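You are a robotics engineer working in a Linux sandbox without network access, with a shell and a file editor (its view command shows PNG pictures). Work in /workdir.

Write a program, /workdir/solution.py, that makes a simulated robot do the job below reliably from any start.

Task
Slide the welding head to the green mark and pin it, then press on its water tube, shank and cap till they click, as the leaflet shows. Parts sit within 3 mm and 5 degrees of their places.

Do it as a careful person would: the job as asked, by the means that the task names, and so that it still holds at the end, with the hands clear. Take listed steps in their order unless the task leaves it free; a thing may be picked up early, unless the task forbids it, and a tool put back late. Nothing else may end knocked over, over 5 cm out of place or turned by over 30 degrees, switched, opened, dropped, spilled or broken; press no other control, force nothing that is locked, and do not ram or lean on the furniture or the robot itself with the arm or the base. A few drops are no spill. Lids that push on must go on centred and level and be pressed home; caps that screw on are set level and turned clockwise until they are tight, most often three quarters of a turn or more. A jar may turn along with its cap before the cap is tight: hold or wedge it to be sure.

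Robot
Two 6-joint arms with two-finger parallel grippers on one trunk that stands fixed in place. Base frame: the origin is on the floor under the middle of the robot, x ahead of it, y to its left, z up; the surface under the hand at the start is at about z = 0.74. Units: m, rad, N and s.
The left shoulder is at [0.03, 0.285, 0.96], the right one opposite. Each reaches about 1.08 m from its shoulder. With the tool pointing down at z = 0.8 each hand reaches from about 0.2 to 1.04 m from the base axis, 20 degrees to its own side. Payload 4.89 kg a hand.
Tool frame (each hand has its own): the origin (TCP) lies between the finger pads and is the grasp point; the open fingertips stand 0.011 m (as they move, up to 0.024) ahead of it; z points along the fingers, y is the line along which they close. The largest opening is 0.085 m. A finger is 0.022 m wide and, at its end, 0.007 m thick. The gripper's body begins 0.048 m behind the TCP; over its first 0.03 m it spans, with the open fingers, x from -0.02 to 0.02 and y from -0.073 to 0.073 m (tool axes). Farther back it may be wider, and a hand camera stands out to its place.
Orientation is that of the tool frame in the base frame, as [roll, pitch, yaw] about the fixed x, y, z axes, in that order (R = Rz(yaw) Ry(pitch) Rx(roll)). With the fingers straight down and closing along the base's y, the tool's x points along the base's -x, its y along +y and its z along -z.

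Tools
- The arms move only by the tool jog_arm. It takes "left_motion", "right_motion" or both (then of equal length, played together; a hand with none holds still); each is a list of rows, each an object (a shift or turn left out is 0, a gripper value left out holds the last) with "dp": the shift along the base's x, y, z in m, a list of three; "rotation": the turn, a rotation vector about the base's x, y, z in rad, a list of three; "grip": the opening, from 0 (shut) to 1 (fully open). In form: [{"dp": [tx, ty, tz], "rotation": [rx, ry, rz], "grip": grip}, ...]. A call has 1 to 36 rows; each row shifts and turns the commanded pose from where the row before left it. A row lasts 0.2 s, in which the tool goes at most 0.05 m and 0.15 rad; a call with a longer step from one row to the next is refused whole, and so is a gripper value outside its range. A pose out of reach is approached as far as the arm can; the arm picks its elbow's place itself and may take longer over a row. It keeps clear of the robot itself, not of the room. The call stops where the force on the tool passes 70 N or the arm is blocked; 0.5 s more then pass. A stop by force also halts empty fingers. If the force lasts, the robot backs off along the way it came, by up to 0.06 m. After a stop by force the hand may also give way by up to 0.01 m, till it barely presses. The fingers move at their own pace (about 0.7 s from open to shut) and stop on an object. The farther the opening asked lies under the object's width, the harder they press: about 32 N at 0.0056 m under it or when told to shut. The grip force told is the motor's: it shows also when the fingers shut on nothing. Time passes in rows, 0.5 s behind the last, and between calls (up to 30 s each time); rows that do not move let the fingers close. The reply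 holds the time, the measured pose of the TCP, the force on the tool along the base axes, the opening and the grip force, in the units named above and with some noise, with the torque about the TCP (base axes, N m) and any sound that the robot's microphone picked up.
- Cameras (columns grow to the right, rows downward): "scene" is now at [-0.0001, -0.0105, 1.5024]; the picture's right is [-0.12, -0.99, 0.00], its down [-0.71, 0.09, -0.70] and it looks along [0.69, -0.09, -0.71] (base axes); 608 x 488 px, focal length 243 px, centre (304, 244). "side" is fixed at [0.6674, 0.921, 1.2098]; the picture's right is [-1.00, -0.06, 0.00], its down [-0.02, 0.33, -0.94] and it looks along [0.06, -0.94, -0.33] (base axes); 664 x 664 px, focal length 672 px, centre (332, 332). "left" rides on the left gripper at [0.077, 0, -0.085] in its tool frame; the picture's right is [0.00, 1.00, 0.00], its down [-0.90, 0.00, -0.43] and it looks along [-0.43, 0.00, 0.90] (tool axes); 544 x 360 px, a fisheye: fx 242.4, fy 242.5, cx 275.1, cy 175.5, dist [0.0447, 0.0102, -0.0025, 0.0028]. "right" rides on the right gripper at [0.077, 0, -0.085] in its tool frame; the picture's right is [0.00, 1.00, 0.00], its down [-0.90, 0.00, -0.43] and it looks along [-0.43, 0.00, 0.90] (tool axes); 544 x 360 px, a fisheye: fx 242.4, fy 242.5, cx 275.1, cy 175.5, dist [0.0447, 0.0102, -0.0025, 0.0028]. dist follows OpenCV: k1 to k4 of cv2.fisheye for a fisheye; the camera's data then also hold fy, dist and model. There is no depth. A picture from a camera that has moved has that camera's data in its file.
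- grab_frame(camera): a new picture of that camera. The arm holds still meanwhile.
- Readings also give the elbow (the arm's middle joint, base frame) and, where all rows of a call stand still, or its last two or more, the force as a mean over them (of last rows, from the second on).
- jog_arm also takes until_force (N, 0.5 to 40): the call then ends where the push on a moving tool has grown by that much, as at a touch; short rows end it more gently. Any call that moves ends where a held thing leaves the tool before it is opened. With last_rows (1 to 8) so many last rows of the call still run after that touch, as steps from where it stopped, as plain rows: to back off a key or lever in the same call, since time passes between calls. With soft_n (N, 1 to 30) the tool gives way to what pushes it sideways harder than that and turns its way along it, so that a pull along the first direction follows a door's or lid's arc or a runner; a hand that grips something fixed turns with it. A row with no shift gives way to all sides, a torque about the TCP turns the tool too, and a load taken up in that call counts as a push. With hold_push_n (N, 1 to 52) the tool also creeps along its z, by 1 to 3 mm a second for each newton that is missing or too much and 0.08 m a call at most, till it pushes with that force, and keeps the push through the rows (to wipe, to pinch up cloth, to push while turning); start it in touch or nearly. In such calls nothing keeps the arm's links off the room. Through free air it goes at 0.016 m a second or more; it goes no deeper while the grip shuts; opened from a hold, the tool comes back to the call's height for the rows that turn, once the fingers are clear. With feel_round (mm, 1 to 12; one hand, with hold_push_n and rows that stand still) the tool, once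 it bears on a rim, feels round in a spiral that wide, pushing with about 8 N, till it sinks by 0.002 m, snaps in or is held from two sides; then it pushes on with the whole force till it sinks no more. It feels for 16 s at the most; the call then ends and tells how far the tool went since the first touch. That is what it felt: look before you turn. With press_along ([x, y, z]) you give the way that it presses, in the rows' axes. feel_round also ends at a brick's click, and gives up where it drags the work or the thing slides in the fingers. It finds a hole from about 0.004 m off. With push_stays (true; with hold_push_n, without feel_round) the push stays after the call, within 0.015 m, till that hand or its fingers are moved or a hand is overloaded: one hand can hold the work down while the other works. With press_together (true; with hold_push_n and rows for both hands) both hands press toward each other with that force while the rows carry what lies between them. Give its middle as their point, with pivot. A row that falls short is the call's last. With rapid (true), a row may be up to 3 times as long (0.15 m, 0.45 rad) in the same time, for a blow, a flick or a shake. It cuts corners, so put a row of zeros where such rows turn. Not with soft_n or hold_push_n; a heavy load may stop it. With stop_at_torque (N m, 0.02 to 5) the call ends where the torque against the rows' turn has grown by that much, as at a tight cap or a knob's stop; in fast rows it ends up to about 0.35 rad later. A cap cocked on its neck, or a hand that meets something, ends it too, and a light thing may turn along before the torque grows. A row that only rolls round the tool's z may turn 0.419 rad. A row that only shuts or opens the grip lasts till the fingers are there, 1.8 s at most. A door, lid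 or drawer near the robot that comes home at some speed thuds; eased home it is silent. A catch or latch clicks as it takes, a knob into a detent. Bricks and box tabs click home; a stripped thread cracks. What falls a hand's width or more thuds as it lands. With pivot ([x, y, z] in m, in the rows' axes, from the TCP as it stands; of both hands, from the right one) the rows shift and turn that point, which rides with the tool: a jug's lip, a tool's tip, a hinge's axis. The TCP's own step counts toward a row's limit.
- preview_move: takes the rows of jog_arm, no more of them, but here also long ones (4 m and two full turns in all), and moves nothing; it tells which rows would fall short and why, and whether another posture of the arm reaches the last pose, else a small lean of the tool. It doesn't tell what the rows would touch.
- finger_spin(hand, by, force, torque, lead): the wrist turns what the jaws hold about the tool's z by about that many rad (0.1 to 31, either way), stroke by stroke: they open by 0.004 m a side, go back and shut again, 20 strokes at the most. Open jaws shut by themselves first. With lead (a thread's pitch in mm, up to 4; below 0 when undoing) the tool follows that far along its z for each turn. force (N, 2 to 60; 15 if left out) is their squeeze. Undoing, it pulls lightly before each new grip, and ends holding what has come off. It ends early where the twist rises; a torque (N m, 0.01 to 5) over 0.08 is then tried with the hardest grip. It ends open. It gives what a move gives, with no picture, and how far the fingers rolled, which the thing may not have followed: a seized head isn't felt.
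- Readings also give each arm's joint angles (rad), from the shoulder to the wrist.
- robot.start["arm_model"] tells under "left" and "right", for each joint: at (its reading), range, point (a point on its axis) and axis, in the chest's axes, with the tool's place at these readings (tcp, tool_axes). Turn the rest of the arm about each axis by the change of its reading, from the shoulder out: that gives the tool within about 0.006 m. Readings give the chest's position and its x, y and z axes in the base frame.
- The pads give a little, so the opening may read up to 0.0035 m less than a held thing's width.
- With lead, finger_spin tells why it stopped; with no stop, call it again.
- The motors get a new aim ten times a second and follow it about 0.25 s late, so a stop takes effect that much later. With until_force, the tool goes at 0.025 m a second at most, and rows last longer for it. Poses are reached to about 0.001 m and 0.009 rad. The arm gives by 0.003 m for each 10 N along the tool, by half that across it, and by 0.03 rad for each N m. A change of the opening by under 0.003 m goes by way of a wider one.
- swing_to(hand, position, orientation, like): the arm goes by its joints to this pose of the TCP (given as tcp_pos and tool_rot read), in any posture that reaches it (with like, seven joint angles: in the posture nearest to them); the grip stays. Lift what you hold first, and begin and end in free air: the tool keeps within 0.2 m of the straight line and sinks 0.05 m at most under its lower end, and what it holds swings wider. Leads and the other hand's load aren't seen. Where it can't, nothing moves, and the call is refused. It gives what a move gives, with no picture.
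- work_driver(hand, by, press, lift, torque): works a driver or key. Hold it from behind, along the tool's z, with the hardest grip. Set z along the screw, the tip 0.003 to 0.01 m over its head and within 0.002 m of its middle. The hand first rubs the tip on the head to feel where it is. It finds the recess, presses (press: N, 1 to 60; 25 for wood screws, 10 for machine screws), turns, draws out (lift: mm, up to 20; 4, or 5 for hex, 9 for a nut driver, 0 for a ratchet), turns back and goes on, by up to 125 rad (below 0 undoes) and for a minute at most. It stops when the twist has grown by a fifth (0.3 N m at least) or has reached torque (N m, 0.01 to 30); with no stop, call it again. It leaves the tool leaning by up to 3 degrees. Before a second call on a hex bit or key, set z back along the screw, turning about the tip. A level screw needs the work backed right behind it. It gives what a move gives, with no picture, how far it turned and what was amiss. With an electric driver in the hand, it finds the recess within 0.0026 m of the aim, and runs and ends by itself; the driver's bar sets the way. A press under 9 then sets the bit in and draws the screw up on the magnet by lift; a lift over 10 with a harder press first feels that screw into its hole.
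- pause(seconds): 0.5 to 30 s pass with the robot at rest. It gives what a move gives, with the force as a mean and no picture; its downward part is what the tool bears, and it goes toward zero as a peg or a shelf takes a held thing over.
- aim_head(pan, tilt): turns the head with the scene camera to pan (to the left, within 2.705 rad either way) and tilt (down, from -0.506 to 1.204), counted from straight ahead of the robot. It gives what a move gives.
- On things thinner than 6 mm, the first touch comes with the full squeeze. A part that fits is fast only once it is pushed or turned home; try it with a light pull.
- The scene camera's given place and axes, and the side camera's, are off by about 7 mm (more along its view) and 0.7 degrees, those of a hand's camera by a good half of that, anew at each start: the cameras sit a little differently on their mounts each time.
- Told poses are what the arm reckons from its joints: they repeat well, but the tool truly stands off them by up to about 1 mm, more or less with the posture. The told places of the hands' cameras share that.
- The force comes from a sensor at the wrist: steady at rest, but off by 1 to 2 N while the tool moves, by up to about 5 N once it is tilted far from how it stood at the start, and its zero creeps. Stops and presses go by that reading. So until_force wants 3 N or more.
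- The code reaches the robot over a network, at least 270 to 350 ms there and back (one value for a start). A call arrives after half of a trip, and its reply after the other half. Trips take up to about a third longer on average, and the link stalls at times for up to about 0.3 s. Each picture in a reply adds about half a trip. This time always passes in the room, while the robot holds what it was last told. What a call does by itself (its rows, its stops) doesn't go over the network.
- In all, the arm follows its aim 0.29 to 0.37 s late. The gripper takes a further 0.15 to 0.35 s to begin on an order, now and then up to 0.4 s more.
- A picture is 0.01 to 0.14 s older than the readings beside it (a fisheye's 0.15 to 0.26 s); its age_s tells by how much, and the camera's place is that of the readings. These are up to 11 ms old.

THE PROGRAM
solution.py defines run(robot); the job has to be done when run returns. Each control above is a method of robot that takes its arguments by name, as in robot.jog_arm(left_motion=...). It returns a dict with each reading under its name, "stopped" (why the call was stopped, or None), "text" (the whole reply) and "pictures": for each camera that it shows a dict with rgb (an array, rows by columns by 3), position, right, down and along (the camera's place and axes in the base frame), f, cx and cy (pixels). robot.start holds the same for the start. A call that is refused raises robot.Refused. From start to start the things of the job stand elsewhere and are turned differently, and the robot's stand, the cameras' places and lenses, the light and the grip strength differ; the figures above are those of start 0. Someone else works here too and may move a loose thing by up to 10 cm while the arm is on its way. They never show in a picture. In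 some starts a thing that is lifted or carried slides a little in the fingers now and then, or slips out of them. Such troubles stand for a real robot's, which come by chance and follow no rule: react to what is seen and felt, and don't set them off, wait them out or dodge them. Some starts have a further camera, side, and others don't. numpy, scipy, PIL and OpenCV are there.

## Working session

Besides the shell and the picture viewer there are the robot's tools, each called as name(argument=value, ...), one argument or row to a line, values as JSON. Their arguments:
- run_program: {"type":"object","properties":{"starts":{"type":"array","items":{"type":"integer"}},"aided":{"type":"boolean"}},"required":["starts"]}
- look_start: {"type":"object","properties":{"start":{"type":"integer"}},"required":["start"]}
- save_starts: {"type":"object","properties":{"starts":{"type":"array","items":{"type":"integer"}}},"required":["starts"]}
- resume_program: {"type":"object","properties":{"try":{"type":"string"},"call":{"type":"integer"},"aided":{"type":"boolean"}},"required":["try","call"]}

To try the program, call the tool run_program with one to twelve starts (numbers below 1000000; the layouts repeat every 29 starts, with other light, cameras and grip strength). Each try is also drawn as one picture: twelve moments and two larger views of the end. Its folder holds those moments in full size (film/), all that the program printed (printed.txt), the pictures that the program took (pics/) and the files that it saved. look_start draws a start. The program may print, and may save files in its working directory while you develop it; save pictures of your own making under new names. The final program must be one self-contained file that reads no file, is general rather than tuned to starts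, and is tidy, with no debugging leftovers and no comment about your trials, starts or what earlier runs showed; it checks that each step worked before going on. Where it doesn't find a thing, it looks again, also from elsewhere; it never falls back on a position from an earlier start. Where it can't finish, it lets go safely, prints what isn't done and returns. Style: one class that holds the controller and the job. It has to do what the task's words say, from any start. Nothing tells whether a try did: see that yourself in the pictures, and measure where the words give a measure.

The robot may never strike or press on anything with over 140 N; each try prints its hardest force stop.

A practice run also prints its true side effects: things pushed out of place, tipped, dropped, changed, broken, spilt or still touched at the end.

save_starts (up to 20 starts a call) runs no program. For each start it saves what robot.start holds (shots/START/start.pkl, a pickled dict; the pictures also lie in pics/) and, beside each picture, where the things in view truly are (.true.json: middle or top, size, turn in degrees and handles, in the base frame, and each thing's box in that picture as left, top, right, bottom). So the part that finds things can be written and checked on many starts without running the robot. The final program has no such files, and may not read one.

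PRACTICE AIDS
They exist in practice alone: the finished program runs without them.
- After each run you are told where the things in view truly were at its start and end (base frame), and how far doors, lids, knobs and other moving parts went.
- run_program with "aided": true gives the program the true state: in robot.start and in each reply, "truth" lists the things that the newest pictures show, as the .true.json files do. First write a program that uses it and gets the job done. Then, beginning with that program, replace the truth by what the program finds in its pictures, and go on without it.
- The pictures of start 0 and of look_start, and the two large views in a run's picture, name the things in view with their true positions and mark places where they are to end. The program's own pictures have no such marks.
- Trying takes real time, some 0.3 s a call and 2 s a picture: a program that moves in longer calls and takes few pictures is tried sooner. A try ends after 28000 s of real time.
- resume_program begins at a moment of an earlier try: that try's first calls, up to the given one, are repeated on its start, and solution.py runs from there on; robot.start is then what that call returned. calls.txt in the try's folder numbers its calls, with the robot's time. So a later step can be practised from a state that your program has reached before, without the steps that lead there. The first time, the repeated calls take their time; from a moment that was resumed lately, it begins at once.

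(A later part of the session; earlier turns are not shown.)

```bash
cd /workdir; ls dev; wc -l dev/job.py; sed -n 1,420p dev/job.py
```

```text
base.py
brief.sh
cal005.npy
cam.py
e1.py
e2.py
e3.py
e4.py
e5.py
e6.py
e7.py
e8.py
ed.py
g1.py
g2.py
g3.py
g4.py
g5.py
g6.py
hook.py
job.py
job_v0.py
mk.sh
mont.py
off.py
t1.py
t2.py
t3.py
t4.py
t5.py
t6.py
x1.py
1476 dev/job.py
"""Lines up the welding head, pins it, and fits its water tube, shank and cap.

The right hand looks and fits the parts; the left hand slides the head. Tables of sizes are in mm, all else is in m.
The slide's frame has its origin on the bench under the tip line, x toward the post and y toward the knob.
A pose of a hand is (x, y, z, heading, lean): the fingers close level and lean forward along the heading.
A pose of a part is (foot, axis): the middle of its lower end and the direction to its upper end.
"""
from itertools import product
from types import SimpleNamespace

import cv2
import numpy as np
from scipy.optimize import least_squares
from scipy.spatial.transform import Rotation

MM = 0.001
DEG = np.pi / 180
UP = np.array([0.0, 0.0, 1.0])


class WeldingHeadJob:
    BENCH_Z = 0.74
    BENCH_COLOUR = np.array([124.0, 150.0, 128.0])
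    CLUTTER = 0.108
    FULL_OPENING = 0.085

    # outline: (height, radius, colour from there up); grips: heights at which the fingertips may cross it;
    # seat: where the foot ends, from the socket's axis; entry: height of the foot where it first meets its mate.
    PARTS = {
        "pin": SimpleNamespace(
            outline=[(0, 0, "steel"), (0, 3, "steel"), (2, 5, "steel"), (29, 5, "red"), (29, 11.5, "red"),
                     (48, 11.5, "red"), (51, 8.5, "red"), (51, 0, None)],
            colour="red", width=23, middle=39, grips=(34, 39), seat=(-22.3, -45, 10.5), entry=39.5, press=6, clicks=False),
        "tube": SimpleNamespace(
            outline=[(0, 0, "brass"), (0, 2, "brass"), (1, 3, "brass"), (67, 3, "brass"), (68, 2, "brass"),
                     (68, 0, None)],
            colour="brass", width=6, middle=34, grips=(38, 46, 54), seat=(0, 0, 60), entry=81, press=7, clicks=True),
        "shank": SimpleNamespace(
            outline=[(0, 0, "copper"), (0, 8.3, "copper"), (1, 9.3, "copper"), (19, 9.3, "hex"), (19, 14.8, "hex"),
                     (29, 14.8, "hex"), (29, 12.2, "copper"), (64, 12.2, "copper"), (87, 7.8, "copper"),
                     (87, 5.8, "copper"), (96, 5.5, "copper"), (97, 4.5, "copper"), (97, 0, None)],
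            colour="copper", width=24.5, middle=45, grips=(38, 46, 54), seat=(0, 0, 62), entry=128, press=12, clicks=True),
        "cap": SimpleNamespace(
            outline=[(0, 0, "copper"), (0, 7.8, "copper"), (12, 7.9, "copper"), (15, 7.3, "copper"),
                     (17.5, 5.8, "copper"), (19.2, 3.9, "copper"), (20, 2.2, "copper"), (20, 0, None)],
            colour="copper", width=16, middle=9, grips=(4.5, 7), seat=(0, 0, 149), entry=159, press=12, clicks=True),
    }

    # name: (x range, y range, z range, round, rides on the carriage)
    SOLIDS = {
        "plate": ((-67, 67), (-128, 267), (0, 8), False, False),
        "rail": ((-38, 38), (-108, 248), (0, 22), False, False),
        "right stop": ((-38, 38), (-109, -99), (0, 35), False, False),
        "left stop": ((-38, 38), (238, 248), (0, 35), False, False),
        "post": ((48, 66), (-15, 15), (0, 178), False, False),
        "pointer": ((18, 48), (-5, 5), (155, 165), False, False),
        "carriage": ((-46, 46), (-60, 160), (0, 39.5), False, True),
        "socket": ((-22, 22), (-22, 22), (39, 81), True, True),
        "arm": ((-13, 13), (15, 62), (50, 76), False, True),
        "hoses": ((-36, 36), (32, 95), (39, 68), False, True),
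        "clamp": ((-26, 26), (61, 92), (39, 85), False, True),
        "housing": ((-38, 38), (92, 160), (39, 108), False, True),
        "knob": ((-13, 13), (112, 138), (108, 142), True, True),
    }
    # (x, y, z, radius, rides on the carriage)
    SCREWS = np.array([(-58, 257.5, 8.5, 4.7, 0), (-58, -118, 8.5, 4.7, 0), (58, 257.5, 8.5, 4.7, 0),
                       (58, -118, 8.5, 4.7, 0), (16, 76.5, 84.7, 4.8, 1), (-16, 76.5, 84.7, 4.8, 1)])
    WALLS = [(1560, 0, 0), (0, -1630, 0)]
    MARK = np.array([-58.0, -0.4, 8.5])
    HOLDER = np.array([70.0, 28.0, 25.0])
    HOLDER_FLOOR = 6
    LEAFLET_WIDTH, LEAFLET_LENGTH, LEAFLET_LEAN = 420, 302, 28 * DEG

    def __init__(self, robot):
        self.robot = robot
        self.state = robot.start
        self.clicks = 0
        self.mount = np.zeros(6)
        self.slide = None
        self.offset = 0.05
        self.holder = None
        self.leaflet = None
        self.keep_off = []
        self.loose = {}
        self.fitted = []
        self.held = None
        self.hidden_below = None
        self.done = []
        picture = robot.start["pictures"]["right"]
        tcp, axes = self.tool("right")
        self.camera_place = (np.array(picture["position"]) - tcp) @ axes
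        self.camera_along = np.array(picture["along"]) @ axes
        self.arm = self.measure_arm(robot.start)

    # ---------------------------------------------------------------- geometry

    @staticmethod
    def unit(vector):
        return vector / np.maximum(np.linalg.norm(vector, axis=-1, keepdims=True), 1e-12)

    @staticmethod
    def wrap(angle):
        return (angle + np.pi) % (2 * np.pi) - np.pi

    @staticmethod
    def grid(*axes):
        return np.array(list(product(*axes)), float)

    @staticmethod
    def turn(heading):
        c, s = np.cos(heading), np.sin(heading)
        return np.array([[c, -s, 0], [s, c, 0], [0, 0, 1]])

    @classmethod
    def attitude(cls, heading, lean):
        c, s = np.cos(lean), np.sin(lean)
        return cls.turn(heading) @ np.array([[-c, 0, s], [0, 1, 0], [-s, 0, -c]])

    @classmethod
    def direction(cls, heading, tilt):
        return np.array([np.sin(tilt) * np.cos(heading), np.sin(tilt) * np.sin(heading), np.cos(tilt)])

    @classmethod
    def frame_along(cls, axis):
        side = cls.unit(np.cross(axis, [1.0, 0, 0] if abs(axis[2]) > 0.7 else UP))
        return np.column_stack([side, np.cross(axis, side), axis])

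    def place(self, frame, points_mm):
        """Points given in mm in a frame (x, y, z, heading), in the base frame."""
        return frame[:3] + np.asarray(points_mm, float) * MM @ self.turn(frame[3]).T

    def on_head(self, point_mm):
        return self.place(self.slide, np.add(point_mm, [0, self.offset / MM, 0]))

    @property
    def bench(self):
        return self.BENCH_Z if self.slide is None else self.slide[2]

    # ---------------------------------------------------------------- robot

    def call(self, control, **arguments):
        reply = getattr(self.robot, control)(**arguments)
        self.state = {**self.state, **reply}
        for line in reply["text"].splitlines():
            if line.startswith("heard:"):
                self.clicks += line.count("snap") - line.count("pop")
        return reply

    def jog(self, hand, rows, **options):
        return self.call("jog_arm", **{hand + "_motion": rows}, **options)["stopped"]

    def tool(self, hand):
        return (np.array(self.state[hand + "_tcp_pos"], float),
                Rotation.from_euler("xyz", self.state[hand + "_tool_rot"]).as_matrix())

    def pose(self, hand="right"):
        tcp, axes = self.tool(hand)
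        ahead = self.bearing(tcp) if hand == "right" else 0.0
        heading = ahead + self.wrap(np.arctan2(-axes[0, 1], axes[1, 1]) - ahead)
        return np.array([*tcp, heading, np.arctan2(axes[:, 2] @ self.turn(heading)[:, 0], -axes[2, 2])])

    def opening(self, hand="right"):
        return self.state[hand + "_grip_width"]

    def set_opening(self, opening, hand="right"):
        self.jog(hand, [{"grip": float(np.clip(opening / self.FULL_OPENING, 0, 1))}])

    def rows(self, hand, waypoints, step, eased=True):
        """Rows that lead from the hand's measured pose through the waypoints."""
        tcp, axes = self.tool(hand)
        start, rows = self.pose(hand), []
        for goal in waypoints:
            change = goal - start
            count = max(np.linalg.norm(change[:3]) / step, np.hypot(*change[3:]) / 0.14, 1e-3)
            weights = np.ones(int(np.ceil(count)))
            if eased and count > 1.5:
                weights = np.r_[0.5, weights[1:], 0.5]
            for share in np.cumsum(weights) / weights.sum():
                pose = start + share * change
                new_axes = self.attitude(*pose[3:])
                rows.append({"dp": (pose[:3] - tcp).tolist(),
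                             "rotation": Rotation.from_matrix(new_axes @ axes.T).as_rotvec().tolist()})
                tcp, axes = pose[:3], new_axes
            rows.append({})
            start = goal
        return rows[:-1]

    def move(self, *waypoints, hand="right", step=0.04, opening=None, **options):
        """Moves in straight lines; returns why it was stopped, or None."""
        rows = self.rows(hand, waypoints, step, eased="until_force" not in options)
        if opening is not None:
            rows[0]["grip"] = float(np.clip(opening / self.FULL_OPENING, 0, 1))
        for first in range(0, len(rows), 36):
            stopped = self.jog(hand, rows[first:first + 36], **options)
            if stopped:
                return stopped
        return None

    @staticmethod
    def raised(pose, height):
        return pose + [0, 0, height, 0, 0]

    # ---------------------------------------------------------------- reach and clearance

    def measure_arm(self, start):
        model = start["arm_model"]["right"]
        point, axis = np.array(model["point"]), np.array(model["axis"])
        side = axis[1]
        flat = point - np.outer(point @ side, side)
        along = np.array(model["tool_axes"])[2]
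        return SimpleNamespace(
            base=point[0] + start["chest position"], upper=np.linalg.norm(flat[3] - flat[1]),
            fore=np.linalg.norm(flat[4] - flat[3]), sideways=(point[5] - point[0]) @ side,
            wrist=abs((point[6] - point[5]) @ axis[5]), hand=(model["tcp"] - point[5]) @ along)

    def bearing(self, point):
        return np.arctan2(point[1] - self.arm.base[1], point[0] - self.arm.base[0])

    def arm_spheres(self, pose):
        """Spheres (x, y, z, radius) round the right wrist and forearm, or None where the pose is out of reach."""
        arm = self.arm
        along = self.attitude(*pose[3:])[:, 2]
        wrist = pose[:3] - arm.hand * along
        radius = np.linalg.norm((wrist - arm.base)[:2])
        if radius < 0.3:
            return None
        swing = self.bearing(wrist) - np.arcsin(arm.sideways / radius)
        ahead, side = self.turn(swing).T[:2]
        knuckle = wrist - arm.wrist * self.unit(np.cross(along, side))
        end = knuckle - arm.sideways * side
        span = np.linalg.norm(end - arm.base)
        if not 0.25 < span < arm.upper + arm.fore - 0.008 or abs(pose[3] - swing) > 152 * DEG:
            return None
        line = (end - arm.base) / span
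        foot = (arm.upper ** 2 - arm.fore ** 2 + span ** 2) / (2 * span)
        elbow = arm.base + foot * line + np.sqrt(arm.upper ** 2 - foot ** 2) * np.cross(line, side)
        centres = [wrist, wrist + 0.05 * along, knuckle, (wrist + knuckle) / 2, (knuckle + end) / 2]
        centres += list(np.linspace(end, elbow, 6))
        return np.column_stack([centres, np.full(len(centres), 0.055)])

    @staticmethod
    def tip_reach(opening):
        """How far the fingertips stand ahead of the TCP."""
        return (np.sqrt(57.15 ** 2 - (opening / MM / 2 - 6.2) ** 2) - 33.1) * MM

    def hand_spheres(self, opening):
        """Spheres (x, y, z, radius) that fill the gripper, in the tool frame."""
        gap, tip = opening / MM / 2, self.tip_reach(opening) / MM
        spheres = []
        for side in (-1, 1):
            spheres += [(x, side * (gap + 3.5), tip - back, 3.5)
                        for x in (-8, -2.7, 2.7, 8) for back in np.linspace(3, 35, 7)]
            spheres += [(x, side * (gap + 9), tip - back, 4.5) for x in (-4, 4) for back in np.linspace(11, 35, 5)]
            for share in np.linspace(0, 1, 6):
                inner = (1 - share) * np.array([gap + 7, tip - 44]) + share * np.array([13, -85])
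                outer = (1 - share) * np.array([gap + 27, tip - 50]) + share * np.array([62, tip - 99])
                spheres += [(x, side * inner[0], inner[1], 7.5) for x in (-12, 0, 12)]
                spheres += [(x, side * outer[0], outer[1], 8) for x in (-7, 7)]
            spheres += [(0, side * (gap + 17), tip - 47, 9), (0, side * 10, -61, 13), (0, side * 26, -82, 16)]
        spheres += [(0, 0, z, 39) for z in (-125, -150, -175)] + [(x, 0, -108, 16) for x in (-24, 24)]
        spheres += [(-43, y, z, 15) for y in (-8, 8) for z in (-92, -113)]
        camera = self.camera_place / MM - 13 * self.camera_along
        spheres += [(*camera, 25), (*(camera + [40, 0, -125]) / 2, 10)]
        return np.array(spheres) * MM

    def part_spheres(self, name, foot, axis):
        outline = np.array([row[:2] for row in self.PARTS[name].outline], float) * MM
        heights = np.linspace(0.003, outline[-1, 0] - 0.003, 12)
        radii = np.minimum(np.interp(heights, *outline[1:-1].T), np.minimum(heights, heights[::-1]))
        return np.column_stack([foot + np.outer(heights, axis), radii])

    def slide_solids(self, names=None):
        """Solids as (centre, axes, half sizes, round)."""
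        solids = []
        for name in names or self.SOLIDS:
            *ranges, is_round, rides = self.SOLIDS[name]
            centre = np.mean(ranges, axis=1) + [0, rides * self.offset / MM, 0]
            solids.append((self.place(self.slide, centre), self.turn(self.slide[3]),
                           np.ptp(ranges, axis=1) / 2 * MM, is_round))
        return solids

    def part_solids(self, name, foot, axis):
        outline = self.PARTS[name].outline
        return [(foot + axis * (low + high) / 2 * MM, self.frame_along(axis),
                 np.array([max(lower, upper)] * 2 + [(high - low) / 2]) * MM, True)
                for (low, lower, _), (high, upper, _) in zip(outline, outline[1:]) if high > low]

    def fitted_solids(self):
        return [solid for name in self.fitted for solid in self.part_solids(name, self.seat(name), UP)]

    def fixed_solids(self):
        solids = self.slide_solids() + self.fitted_solids() + self.keep_off
        if self.holder is not None:
            half = self.HOLDER * [1, 1, 0.5]
            solids.append((self.place(self.holder, [0, 0, half[2]]), self.turn(self.holder[3]), half * MM, False))
        if self.leaflet is not None:
            axes = self.turn(self.leaflet[3]) @ Rotation.from_rotvec([0, self.LEAFLET_LEAN, 0]).as_matrix()
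            half = np.array([60, self.LEAFLET_WIDTH / 2, self.LEAFLET_LENGTH / 2]) * MM
            solids.append((self.leaflet[:3] + axes @ (half * [1, 0, 1]), axes, half, False))
        return solids

    def obstacles(self, but=None):
        walls = [(self.place(self.slide, centre), self.turn(self.slide[3]), np.ones(3), False) for centre in self.WALLS]
        return self.fixed_solids() + walls + [solid for name, pose in self.loose.items() if name != but
                                              for solid in self.part_solids(name, *pose)]

    @staticmethod
    def distances(points, solids):
        """Distance from each point to the nearest solid, below 0 inside one."""
        nearest = np.full(len(points), np.inf)
        for centre, axes, half, is_round in solids:
            local = np.abs((points - centre) @ axes)
            beyond = local - half
            if is_round:
                beyond = np.column_stack([np.hypot(local[:, 0], local[:, 1]) - half[0], beyond[:, 2]])
            distance = np.linalg.norm(np.maximum(beyond, 0), axis=1) + np.minimum(beyond.max(axis=1), 0)
            nearest = np.minimum(nearest, distance)
        return nearest

    def clearance(self, poses, hand, solids, floor=None):
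        """Least gap between the right arm with these hand spheres and the solids; -inf where out of reach."""
        spheres = []
        for pose in poses:
            arm = self.arm_spheres(pose)
            if arm is None:
                return -np.inf
            spheres += [arm, np.column_stack([pose[:3] + hand[:, :3] @ self.attitude(*pose[3:]).T, hand[:, 3]])]
        spheres = np.vstack(spheres)
        gaps = self.distances(spheres[:, :3], solids)
        heights = spheres[:, 2] - (self.bench if floor is None else floor)
        bulky = spheres[:, 3] > 0.006
        gaps = np.minimum(gaps, heights if floor is not None else np.where(bulky, heights, np.inf))
        return (gaps - spheres[:, 3]).min()

    def in_sight(self, eye, point, solids):
        line = np.linspace(point + 0.012 * self.unit(eye - point), eye, 80)
        return self.distances(line, solids).min() > -0.001

    def travel(self, goal, opening=None):
        """Takes the right hand up, across and down to the goal, clear of everything known."""
        start = self.pose()
        hand = self.hand_spheres(self.opening())
        if opening is not None:
            hand = np.vstack([hand, self.hand_spheres(opening)])
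        if self.held:
            hand = np.vstack([hand, self.part_spheres(*self.held)])
        solids, best = self.obstacles(), None
        for height in max(start[2], goal[2]) + np.arange(0, 0.3, 0.015):
            ends = [self.raised(pose, height - pose[2]) for pose in (start, goal)]
            ends = [self.within_reach(pose) for pose in ends]
            count = int(np.linalg.norm(ends[1] - ends[0]) / 0.04 + np.linalg.norm((ends[1] - ends[0])[:3]) / 0.02) + 2
            path = [self.within_reach(pose) for pose in np.linspace(*ends, min(count, 30))]
            gap = self.clearance(path, hand, solids, self.bench + self.CLUTTER - 0.012)
            if best is None or gap > best[0]:
                best = gap, ends
            if gap > 0.012:
                break
        if best[0] < 0.004:
            return False
        up, over = best[1]
        speed = 0.03 if self.held else 0.045
        if opening is not None and up[2] > start[2] + 0.002:
            self.move(up, step=speed)
        legs = [pose for pose, before in ((up, self.pose()), (over, up)) if np.abs(pose - before).max() > 0.003]
        if np.abs(goal - over).max() > 0.003 or not legs:
            legs.append(goal)
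        stopped = self.move(*legs[:-1], goal, step=speed, opening=opening)
        return not stopped and np.linalg.norm(self.pose()[:3] - goal[:3]) < 0.006

    def within_reach(self, pose):
        """The pose, drawn toward the shoulder by up to 8 cm if it lies too far out."""
        inward = np.r_[self.turn(self.bearing(pose))[:, 0] * -0.01, 0, 0]
        return next((pose + n * inward for n in range(9) if self.arm_spheres(pose + n * inward) is not None), pose)

    def look_at(self, target, heading, lean, distance):
        """A picture of the target from the free pose nearest to the one wished for, or None."""
        hand, solids = self.hand_spheres(self.FULL_OPENING), self.obstacles()
        sight = [solid for solid in self.fixed_solids() if self.distances(target[None], [solid])[0] > 0.003]
        changes = self.grid(np.arange(-90, 91, 15), np.arange(-10, 41, 10), np.arange(0, 161, 20))
        tries = 0
        for turn, tilt, back in changes[np.argsort(np.abs(changes) @ [1, 1.5, 0.5], kind="stable")]:
            angles = heading + turn * DEG, lean + tilt * DEG
            axes = self.attitude(*angles)
            eye = target - axes @ self.camera_along * (distance + back * MM)
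            pose = np.r_[eye - axes @ self.camera_place, angles]
            if (self.clearance([pose], hand, solids, self.bench + self.CLUTTER - 0.015) > 0.015
                    and self.in_sight(eye, target, sight)):
                if self.travel(pose, self.FULL_OPENING):
                    return self.take()
                tries += 1
                if tries == 4:
                    break
        return None

    # ---------------------------------------------------------------- pictures

    def take(self, camera="right"):
        return self.view(self.call("grab_frame", camera=camera)["pictures"][camera], camera)

    def view(self, picture, camera):
        """A picture with its colours evened out on the bench's green and sorted into soft maps."""
        rgb = picture["rgb"].astype(np.float32)
        soft = cv2.GaussianBlur(rgb, (0, 0), 0.7)
        green = (soft[..., 1] > 0.535 * (soft[..., 0] + soft[..., 2])) & (soft.min(axis=2) > 45) & (soft[..., 1] < 250)
        green &= soft[..., 1] > 0.99 * np.maximum(soft[..., 0], soft[..., 2])
        if green.sum() > 2000:
            gain = (self.BENCH_COLOUR / np.median(soft[green], axis=0)).astype(np.float32)
            rgb, soft = rgb * gain, soft * gain
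        r, g, b = np.moveaxis(soft, 2, 0)
        total = r + g + b + 25

        def ramp(value, low, high):
            return np.clip((value - low) / (high - low), 0, 1)

        warm, yellow = ramp((r - b) / total, 0.05, 0.16), (g - b) / np.maximum(r - b, 1)
        blue = ramp((b - r) / total, 0.09, 0.2)
        greenness = (2 * g - r - b) / total
        bench = ramp(greenness, 0.045, 0.095) * (1 - warm) * (1 - blue)
        plain = (1 - bench) * (1 - warm) * (1 - blue)
        maps = {"warm": warm, "blue": blue, "bench": bench, "steel": (1 - bench) * (1 - warm),
```

```bash
cd /workdir; sed -n 420,830p dev/job.py
```

```text
        maps = {"warm": warm, "blue": blue, "bench": bench, "steel": (1 - bench) * (1 - warm),
                "red": ramp((r - g) / total, 0.08, 0.24) * ramp(yellow, 0.3, 0.18),
                "copper": warm * ramp(yellow, 0.17, 0.28) * ramp(yellow, 0.8, 0.64),
                "brass": warm * ramp(yellow, 0.52, 0.66), "mark": ramp(greenness, 0.14, 0.3) * (1 - warm),
                "pale": plain * ramp(total, 380, 470), "grey": plain * ramp(total, 130, 190) * ramp(total, 620, 520),
                "dark": (1 - warm) * ramp(total, 300, 200)}
        maps["hex"] = maps["copper"]
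        left, _, right = np.linalg.svd(np.array([picture[key] for key in ("right", "down", "along")], float))
        view = SimpleNamespace(
            rgb=rgb, maps=maps, told=(np.array(picture["position"], float), left @ right), camera=camera,
            focal=np.array([picture["f"], picture.get("fy", picture["f"])]), tool=self.tool("right"),
            centre=np.array([picture["cx"], picture["cy"]]), dist=picture.get("dist"), screws={},
            free=(cv2.erode(soft.max(axis=2), np.ones((3, 3))) > 6).astype(np.float32))
        self.aim(view, self.mount if camera == "right" else np.zeros(6))
        if camera == "right":
            spheres = self.hand_spheres(self.opening())[:-2]
            centres = view.tool[0] + spheres[:, :3] @ view.tool[1].T
            radii = view.focal[0] * spheres[:, 3] / np.linalg.norm(centres - view.eye, axis=1)
            for pixel, radius in zip(self.project(view, centres), radii):
                cv2.circle(view.free, tuple(int(v) for v in pixel), int(radius + 2), 0, -1)
        return view

    @staticmethod
    def aim(view, mount):
        eye, axes = view.told
        view.eye, view.axes = eye + mount[:3] @ axes, Rotation.from_rotvec(mount[3:]).as_matrix() @ axes

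    @staticmethod
    def project(view, points):
        local = (points - view.eye) @ view.axes.T
        if view.dist is None:
            scale = 1 / np.maximum(local[..., 2], 1e-3)
        else:
            radius = np.hypot(local[..., 0], local[..., 1]) + 1e-9
            angle = np.minimum(np.arctan2(radius, local[..., 2]), 1.6)
            scale = angle * np.polyval([*view.dist[::-1], 1], angle ** 2) / radius
        return local[..., :2] * scale[..., None] * view.focal + view.centre

    @staticmethod
    def on_level(view, pixel, height):
        """Where the ray through a pixel meets a level plane, or None."""
        flat = (np.asarray(pixel, float) - view.centre) / view.focal
        if view.dist is not None:
            angle = radius = np.linalg.norm(flat) + 1e-9
            for _ in range(8):
                angle = radius / np.polyval([*view.dist[::-1], 1], angle ** 2)
            flat = flat / radius * np.tan(min(angle, 1.5))
        ray = np.r_[flat, 1] @ view.axes
        return view.eye + ray * (height - view.eye[2]) / ray[2] if ray[2] < -0.05 else None

    @staticmethod
    def sample(image, pixels):
        """Values between the pixels; 0 outside the picture."""
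        flat = pixels.reshape(-1, 2).astype(np.float32)
        padded = np.vstack([flat, np.zeros((-len(flat) % 1024 or 1024, 2), np.float32)]).reshape(-1, 1024, 2)
        values = cv2.remap(image, padded, None, cv2.INTER_LINEAR, borderMode=cv2.BORDER_CONSTANT)
        return values.reshape(-1, *image.shape[2:])[:len(flat)].reshape(pixels.shape[:-1] + image.shape[2:])

    @staticmethod
    def blobs(mask, least):
        """Centres of the mask's patches, the largest first."""
        _, _, stats, centres = cv2.connectedComponentsWithStats(mask.astype(np.uint8))
        areas = stats[1:, cv2.CC_STAT_AREA]
        return [centres[1 + index] for index in np.argsort(-areas) if areas[index] >= least]

    def edges(self, view, pixels, normals, window, inside=None):
        """The strongest edge across each pixel along its normal: (shift in pixels, strength)."""
        steps = np.arange(-window - 0.5, window + 0.51, 0.5)
        line = pixels[:, None] + normals[:, None] * steps[:, None]
        across = normals[:, None]
        change = self.sample(view.rgb, line + 0.75 * across) - self.sample(view.rgb, line - 0.75 * across)
        if inside is None:
            slope = vote = np.maximum(change.sum(axis=2), 0) / np.sqrt(3)
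        else:
            slope = np.linalg.norm(change, axis=2)
            vote = slope * (0.2 + inside(line - 1.5 * across)) * (1.2 - inside(line + 1.5 * across))
        vote = vote * np.exp(-0.5 * (steps / (window + 1)) ** 2)
        rows = np.arange(len(pixels))
        best = vote[:, 1:-1].argmax(axis=1) + 1
        for _ in range(2):
            best = np.clip(best + np.argmax([slope[rows, best + k] for k in (-1, 0, 1)], axis=0) - 1, 1, len(steps) - 2)
        before, peak, after = (slope[rows, best + k] for k in (-1, 0, 1))
        shift = steps[best] + 0.25 * (after - before) / np.maximum(2 * peak - before - after, 1e-3)
        return shift, np.where(peak >= np.maximum(before, after), peak, 0)

    # ---------------------------------------------------------------- slide, holder and leaflet

    def match(self, views, groups, frames):
        """How well coloured points (points in mm, colour) fit the views when set at each frame."""
        cos, sin = np.cos(frames[:, 3:]), np.sin(frames[:, 3:])
        scores = []
        for points, colour in groups:
            x, y, z = points.T * MM
            world = frames[:, None, :3] + np.stack([cos * x - sin * y, sin * x + cos * y, 0 * cos + z], axis=2)
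            hits = seen = 0
            for view in views:
                pixels = self.project(view, world)
                hits = hits + self.sample(view.maps[colour] * view.free, pixels).sum(axis=1)
                seen = seen + self.sample(view.free, pixels).sum(axis=1)
            scores.append(hits / np.maximum(seen, 0.7 * len(points)))
        return np.mean(scores, axis=0)

    def best_frame(self, views, groups, guess, shift, turn, steps):
        """Searches on ever finer grids round a guess; returns (score, frame)."""
        shift_steps, turn_steps = steps
        for _ in range(5):
            along = np.linspace(-shift, shift, 2 * shift_steps + 1)
            frames = guess + self.grid(along, along, [0], np.linspace(-turn, turn, 2 * turn_steps + 1))
            scores = np.concatenate([self.match(views, groups, frames[first:first + 3000])
                                     for first in range(0, len(frames), 3000)])
            guess = frames[scores > scores.max() - 1e-4].mean(axis=0) if shift < 0.02 else frames[scores.argmax()]
            shift, turn, shift_steps, turn_steps = 1.2 * shift / shift_steps, 1.2 * turn / turn_steps, 3, 3
        return scores.max(), guess

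    def slide_groups(self, offset):
        ride = np.array([0, offset / MM, 0])
        ring = np.array([(16 * np.cos(a), 16 * np.sin(a), 81) for a in np.arange(8) * np.pi / 4])
        return [(np.vstack([self.grid([-33], range(-30, 31, 15), [39]), self.grid(range(-5, 36, 10), [-53, -40], [39])])
                 + ride, "blue"),
                (np.vstack([ring, self.grid([-6, 6], [30, 42, 54], [76])]) + ride, "warm"),
                (self.grid([48], [-9, 9], range(90, 150, 14)), "warm"),
                (np.vstack([self.grid([-62], range(-100, 250, 30), [8]), self.grid(range(-45, 46, 15), [-123], [8])]),
                 "pale"),
                (np.vstack([self.grid([-76], range(-120, 261, 38), [0]), self.grid(range(-60, 61, 20), [-141], [0])]),
                 "bench"),
                (np.vstack([self.grid([-6, 6], [119, 131], [142]), self.grid([-28, 28], [102, 150], [108])]) + ride,
                 "dark")]

    def spot_slide(self, view):
        """Finds the slide by its colours in one view; returns (score, frame, carriage offset)."""
        best = (0, None, None)
        for pixel in self.blobs(view.maps["blue"] * view.free > 0.6, 25)[:8]:
            point = self.on_level(view, pixel, self.BENCH_Z + 0.04)
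            if point is not None and 0.25 < point[0] < 1.25 and abs(point[1]) < 0.65:
                guess = np.array([point[0], point[1] - 0.04, self.BENCH_Z, 0])
                score, frame = self.best_frame([view], self.slide_groups(self.offset), guess, 0.09, 40 * DEG, (9, 5))
                best = max(best, (score, frame, self.offset), key=lambda found: found[0])
        if best[1] is not None:
            for offset in np.arange(-0.03, 0.081, 0.01):
                score, frame = self.best_frame([view], self.slide_groups(offset), best[1], 0.03, 4 * DEG, (5, 2))
                best = max(best, (score - 0.01, frame, offset), key=lambda found: found[0])
        return best

    def screw_points(self, slide, offset):
        return self.place(slide, self.SCREWS[:, :3] + np.outer(self.SCREWS[:, 4], [0, offset / MM, 0]))

    def spot_screws(self, view, window):
        """Notes in the view the pixel of each dark screw head that shows within the window of its expected place."""
        circle = np.array([(np.cos(a), np.sin(a), 0) for a in np.arange(20) * np.pi / 10])
        shifts = self.grid(*[np.arange(-window, window + 0.1, 0.5)] * 2)
        grey, solids = view.rgb.mean(axis=2), self.obstacles()
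        view.screws = {}
        for index, (centre, radius) in enumerate(zip(self.screw_points(self.slide, self.offset), self.SCREWS[:, 3])):
            pixel = self.project(view, centre)
            rim = self.project(view, centre + circle * radius * MM) - pixel
            if np.linalg.norm(rim, axis=1).min() < 1.6 or not self.in_sight(view.eye, centre, solids):
                continue
            inner, outer = (self.sample(grey, pixel + shifts[:, None] + rim * size) for size in (0.65, 1.45))
            scores = outer.mean(axis=1) - inner.mean(axis=1) - outer.std(axis=1) - inner.std(axis=1)
            found = pixel + shifts[scores.argmax()]
            if scores.max() < 20 or self.sample(view.free, found + 1.5 * rim).min() < 0.9:
                continue
            tangent = np.roll(rim, -1, axis=0) - np.roll(rim, 1, axis=0)
            normals = self.unit(tangent[:, ::-1] * [1, -1])
            normals *= np.sign((normals * rim).sum())
            shift, strength = self.edges(view, found + rim, normals, 1.5)
            good = strength > 15
            if good.sum() >= 16:
                system = np.column_stack([normals, np.ones(len(rim))])[good]
                change = np.linalg.lstsq(system, shift[good], rcond=None)[0]
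                if np.std(system @ change - shift[good]) < 0.35 and abs(change[2]) < 0.9:
                    view.screws[index] = found + change[:2]

    def fit_slide(self, views, calibrate):
        """Fits the slide and its carriage to the noted screws, and with calibrate the camera's seat on the hand too."""
        start = np.r_[np.zeros(6) if calibrate else self.mount, self.slide, self.offset]
        if calibrate:
            start[8] = self.BENCH_Z
            spread = np.r_[[4 * MM] * 3, [0.4 * DEG] * 3, 0.05, 0.05, 0.6 * MM, 5 * DEG, 0.02]
        else:
            spread = np.r_[[1e-6] * 6, 1.5 * MM, 1.5 * MM, 0.4 * MM, 0.05 * DEG, 0.02]

        def misses(change):
            values = start + change * spread
            points, errors = self.screw_points(values[6:10], values[10]), []
            for view in views:
                self.aim(view, values[:6])
                errors += [self.project(view, points[index]) - pixel for index, pixel in view.screws.items()]
            return np.ravel(errors)

        def cost(change):
            errors = misses(change) / 0.3
            return np.r_[errors / (1 + (errors / 2) ** 2) ** 0.25, change]

        change = least_squares(cost, np.zeros(len(start)), x_scale="jac").x
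        values, errors = start + change * spread, misses(change)
        self.mount, self.slide, self.offset = values[:6], values[6:10], values[10]
        return np.median(np.abs(errors)) if len(errors) else np.inf

    def spot_mark(self, views):
        """Where the green mark lies along the slide, or None."""
        patch = self.grid(np.arange(-8, 8.1, 0.5), np.arange(-40, 40.1, 0.5), [0])
        found = []
        for view in views:
            pixels = self.project(view, self.place(self.slide, patch + self.MARK))
            weights = self.sample(view.maps["mark"] * view.free, pixels)
            if weights.sum() > 120:
                found.append(weights @ patch[:, 1] / weights.sum() * MM)
        return np.median(found) if found else None

    def spot_holder(self, views, guess, shift):
        length, width, height = self.HOLDER
        top = np.vstack([self.grid(np.linspace(4 - length, length - 4, 9), [4 - width, width - 4], [height]),
                         self.grid([4 - length, length - 4], [-10, 10], [height])])
        around = np.vstack([self.grid(np.linspace(-length, length, 7), [-width - 6, width + 6], [height]),
                            self.grid([-length - 6, length + 6], [-20, 0, 20], [height])])
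        beyond = around * [1.12, 1.35, 0.4]
        groups = [(top, "grey"), (top, "grey"), (around, "bench"), (beyond, "bench")]
        return self.best_frame(views, groups, np.r_[guess[:2], self.bench, 0], shift, 80 * DEG, (int(shift / 0.012), 4))

    def spot_leaflet(self, views):
        half = self.LEAFLET_WIDTH / 2
        rise = np.array([np.sin(self.LEAFLET_LEAN), 0, np.cos(self.LEAFLET_LEAN)])

        def face(across, up):
            return np.array([rise * h + [0, y, 0] for y in across for h in up])

        across = np.linspace(10 - half, half - 10, 12)
        groups = [(face(across, [7]), "pale"), (face([7 - half, half - 7], range(10, 130, 20)), "pale"),
                  (face(across[1:-1], [50, 110]), "pale"), (face(across, [-12]), "bench"),
                  (face([-half - 14, half + 14], range(0, 100, 20)), "bench")]
        guess = np.r_[self.place(self.slide, [220, 200, 0]), self.slide[3]]
        return self.best_frame(views, groups, guess, 0.18, 30 * DEG, (12, 6))

    # ---------------------------------------------------------------- parts in pictures

    def limb(self, name, foot, axis, eye, spacing=2.0):
        """The part's outline as seen from the eye: points, outward normals and their colours."""
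        outline = self.PARTS[name].outline
        height, radius = np.array([row[:2] for row in outline], float).T * MM
        level = (eye - foot) @ axis
        toward = eye - foot - level * axis
        distance = np.linalg.norm(toward) + 1e-9
        basis = np.array([toward / distance, np.cross(axis, toward / distance), axis])
        local_eye = np.array([distance, 0, level])
        outward, upward = self.unit(np.column_stack([np.diff(height), -np.diff(radius)])).T
        points, normals, colours = [], [], []
        for k in range(len(outline) - 1):
            cos = (outward[k] * radius[k] - upward[k] * (level - height[k])) / (outward[k] * distance + 1e-12)
            if abs(cos) < 1:
                count = max(1, int((height[k + 1] - height[k]) / (spacing * MM)))
                for share, sin in product((np.arange(count) + 0.5) / count, np.sqrt(1 - cos ** 2) * np.array([-1, 1])):
                    r, h = (values[k] + share * (values[k + 1] - values[k]) for values in (radius, height))
                    points.append((r * cos, r * sin, h))
                    normals.append((outward[k] * cos, outward[k] * sin, upward[k]))
                    colours.append(outline[k][2])
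            if k > 0 and outward[k - 1] * upward[k] > upward[k - 1] * outward[k]:
                count = max(8, int(2 * np.pi * radius[k] / (spacing * MM)))
                angles = (np.arange(count) + 0.5) * 2 * np.pi / count
                radial = np.column_stack([np.cos(angles), np.sin(angles), 0 * angles])
                ring = radial * radius[k] + UP * height[k]
                faces = [radial * outward[j] + UP * upward[j] for j in (k - 1, k)]
                lower, upper = ((face * (local_eye - ring)).sum(axis=1) for face in faces)
                rim = lower * upper < 0
                points += list(ring[rim])
                normals += list(self.unit(faces[0] * np.abs(upper)[:, None] + faces[1] * np.abs(lower)[:, None])[rim])
                colours += [outline[k][2]] * rim.sum()
        points, normals = np.array(points), np.array(normals)
        beside = points + 0.8 * MM * normals
        ray = beside[:, None] + self.unit(local_eye - beside)[:, None] * np.arange(-0.08, 0.08, 0.002)[:, None]
        solid = np.interp(ray[..., 2], height[1:-1], radius[1:-1], left=-1, right=-1)
        bare = ~(np.hypot(ray[..., 0], ray[..., 1]) < solid).any(axis=1)
        return foot + points[bare] @ basis, normals[bare] @ basis, np.array(colours)[bare]

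    def colour_at(self, view, colours, pixels):
        values = np.zeros(pixels.shape[:-1], np.float32)
        for colour in set(colours):
            values[colours == colour] = self.sample(view.maps[colour], pixels[colours == colour])
        return values

    def open_to_view(self, view):
        """Where a loose part can be told apart: off the gripper and off the slide's own warm colours."""
        mask = view.free.copy()
        corners = self.grid([-1, 0, 1], [-1, 0, 1], np.linspace(-1, 1, 5))
        for centre, axes, half, is_round in self.slide_solids(["post", "socket", "arm", "hoses", "housing"]) \
                + self.fitted_solids():
            local = corners.copy()
            if is_round:
                local[:, :2] = 1.08 * self.unit(local[:, :2])
            pixels = self.project(view, centre + (local * (half + 1.5 * MM)) @ axes.T)
            cv2.fillConvexPoly(mask, cv2.convexHull(np.round(pixels).astype(np.int32)), 0)
        return mask

    def likeness(self, name, foot, axis, views, masks, shifts=np.zeros((1, 3))):
        """For each shift of the pose, how well the part's outline parts its colour from the rest, from 0 to 1."""
        hits, seen, most = 0, 0, 0
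        for view, mask in zip(views, masks):
            if np.abs(self.project(view, foot) - view.centre).max() > 330:
                continue
            points, normals, colours = self.limb(name, foot, axis, view.eye, 3.0)
            shown = self.above_holder(points, foot, axis)
            points, normals, colours = points[shown, None] + shifts, normals[shown, None], colours[shown]
            gap = min(1.8 * np.linalg.norm(foot - view.eye) / view.focal[0], 2.5 * MM)
            inner, outer = (self.project(view, points + side * gap * normals) for side in (-1, 1.3))
            weight = self.sample(mask, inner) * self.sample(mask, outer) * np.where(colours == "steel", 0.4, 1)[:, None]
            contrast = self.colour_at(view, colours, inner) - self.colour_at(view, colours, outer)
            whole = np.where(colours == "steel", 0.4, 1).sum() + 1e-6
            hits, seen = hits + (weight * contrast).sum(axis=0) / whole, seen + weight.sum(axis=0) / whole
            most = np.maximum(most, weight.sum(axis=0) / whole)
        return np.zeros(len(shifts)) + hits / np.maximum(seen, 1e-6) * np.minimum(most / 0.75, 1)

    def in_holder(self, foot, axis):
        if self.holder is None or axis[2] < 0.9:
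            return False
        local = (foot - self.holder[:3]) @ self.turn(self.holder[3]) / MM
        return abs(local[0]) < self.HOLDER[0] and abs(local[1]) < 16 and local[2] < self.HOLDER[2] - 5

    def above_holder(self, points, foot, axis):
        if self.hidden_below is not None:
            return points[:, 2] > self.hidden_below
        return points[:, 2] > (self.bench + (self.HOLDER[2] + 4) * MM if self.in_holder(foot, axis) else -np.inf)

    def support(self, point):
        """The height of whatever a part would rest on at this point."""
        tops = [centre[2] + half[2] for centre, axes, half, is_round in self.fixed_solids() if axes[2, 2] > 0.99
                and self.distances(np.r_[point[:2], centre[2]][None], [(centre, axes, half, is_round)])[0] < 0]
        return max([self.bench] + tops)

    def resting_poses(self, name, view, pixel):
        """Ways the part could stand or lie with its coloured middle on the ray through the pixel."""
        part = self.PARTS[name]
        length, middle = part.outline[-1][0] * MM, part.middle * MM
        lying = max(row[1] for row in part.outline) * MM * (0.9 if name == "shank" else 1)
        stances = [(UP, middle)] + [(-UP, length - middle)] * (name in ("pin", "cap"))
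        stances += [(self.direction(heading, 90 * DEG), lying) for heading in np.arange(0, 360, 15) * DEG]
        poses, supports = [], {}
        for level in self.bench + np.array([0, 8, 22, 25, 39.5]) * MM:
            for axis, height in stances:
                point = self.on_level(view, pixel, level + height)
                if point is not None:
                    if (level, height) not in supports:
                        supports[level, height] = [self.support(point + shift) for shift in
                                                   self.grid([-0.006, 0.006], [-0.006, 0.006], [0])]
                    if np.abs(np.array(supports[level, height]) - level).min() < 0.002:
                        poses.append((point - middle * axis, axis))
        floor = self.bench + self.HOLDER_FLOOR * MM
        point = self.on_level(view, pixel, floor + max(middle, (length + 0.019) / 2))
        if point is not None and self.in_holder(np.r_[point[:2], floor], UP):
            poses.append((np.r_[point[:2], floor], UP))
        return poses

    def spot_part(self, name, views, near=None, radius=0.16):
        """Poses that a loose part may have in these views, as (likeness, foot, axis), the best first."""
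        part, masks = self.PARTS[name], [self.open_to_view(view) for view in views]
        if name == "cap" and "shank" in self.loose:
            for view, mask in zip(views, masks):
                points, normals, _ = self.limb("shank", *self.loose["shank"], view.eye)
                hull = cv2.convexHull(np.round(self.project(view, points + 1.5 * MM * normals)).astype(np.int32))
                cv2.fillConvexPoly(mask, hull, 0)
        solids, seeds = self.fixed_solids(), []
        size = part.width * min(part.outline[-1][0], 30) * MM ** 2
        for view, mask in zip(views, masks):
            for pixel in self.blobs(view.maps[part.colour] * mask > 0.4, 6)[:25]:
                point = self.on_level(view, pixel, self.bench + 0.03)
                if point is None or not self.on_bench(point) or np.linalg.norm(point - view.eye) > 0.7:
                    continue
                if near is not None and np.linalg.norm((point - near)[:2]) > radius:
                    continue
                span = int(1.5 * np.sqrt(size) * view.focal[0] / np.linalg.norm(point - view.eye)) + 1
                column, row = np.round(pixel).astype(int)
                patch = view.maps[part.colour][max(row - span, 0):row + span + 1, max(column - span, 0):column + span + 1]
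                if patch.sum() > 0.06 * span ** 2 and self.in_sight(view.eye, point + 0.015 * UP, solids):
                    seeds.append((view, mask, pixel))
        reach = np.linspace(-1, 1, 7) * np.clip(part.outline[-1][0] * 0.15, 4, 9) * MM
        found = []
        for view, mask, pixel in seeds:
            shifts = self.grid(reach, reach, [0])
            for foot, axis in self.resting_poses(name, view, pixel):
                scores = self.likeness(name, foot, axis, [view], [mask], shifts)
                found.append((scores.max() + 0.1 * (axis[2] > 0.9), foot + shifts[scores.argmax()], axis))
        results = []
        for _, foot, axis in sorted(found, key=lambda entry: -entry[0])[:10]:
            shifts = self.grid(reach, reach, [0])
            foot = foot + shifts[self.likeness(name, foot, axis, views, masks, shifts).argmax()]
            foot, axis = self.refine_part(name, foot, axis, views, masks)
            score = self.likeness(name, foot, axis, views, masks)[0]
            results.append((score + 0.05 * (axis[2] > 0.9), foot, axis))
        return sorted((entry for entry in results if entry[0] > 0.42), key=lambda entry: -entry[0])

    def on_bench(self, point):
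        x, y, _ = (point - self.slide[:3]) @ self.turn(self.slide[3])
        return abs(x) < 0.55 and abs(y) < 0.75 and point[0] > 0.2

    def fit_outline(self, name, pose_of, count, views, masks, windows):
        """Fits a pose, a function of count numbers of unit spread, to the part's edges; returns (pose, share found)."""
        values, share = np.zeros(count + 1), 0.0
        for window in windows:
            foot, axis = pose_of(values)
            marks, total = [], 1e-6
            for view, mask in zip(views, masks):
                points, normals, colours = self.limb(name, foot, axis, view.eye)
                pixels = self.project(view, points)
                across = self.unit(self.project(view, points + 0.5 * MM * normals) - pixels)
                shift, strength = self.edges(view, pixels, across, window,
                                             lambda line: self.colour_at(view, colours, line))
                usable = (colours != "hex") & self.above_holder(points, foot, axis) & (self.sample(mask, pixels) > 0.9)
                good = usable & (strength > np.where(colours == "steel", 28, 14))
                total += (usable & (good | (colours != "steel"))).sum()
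                weight = np.minimum(strength / 40, 1) * np.where(colours == "steel", 0.5, 1)
                marks.append((view, (points - foot)[good], (pixels + shift[:, None] * across)[good], across[good],
                              weight[good]))
```

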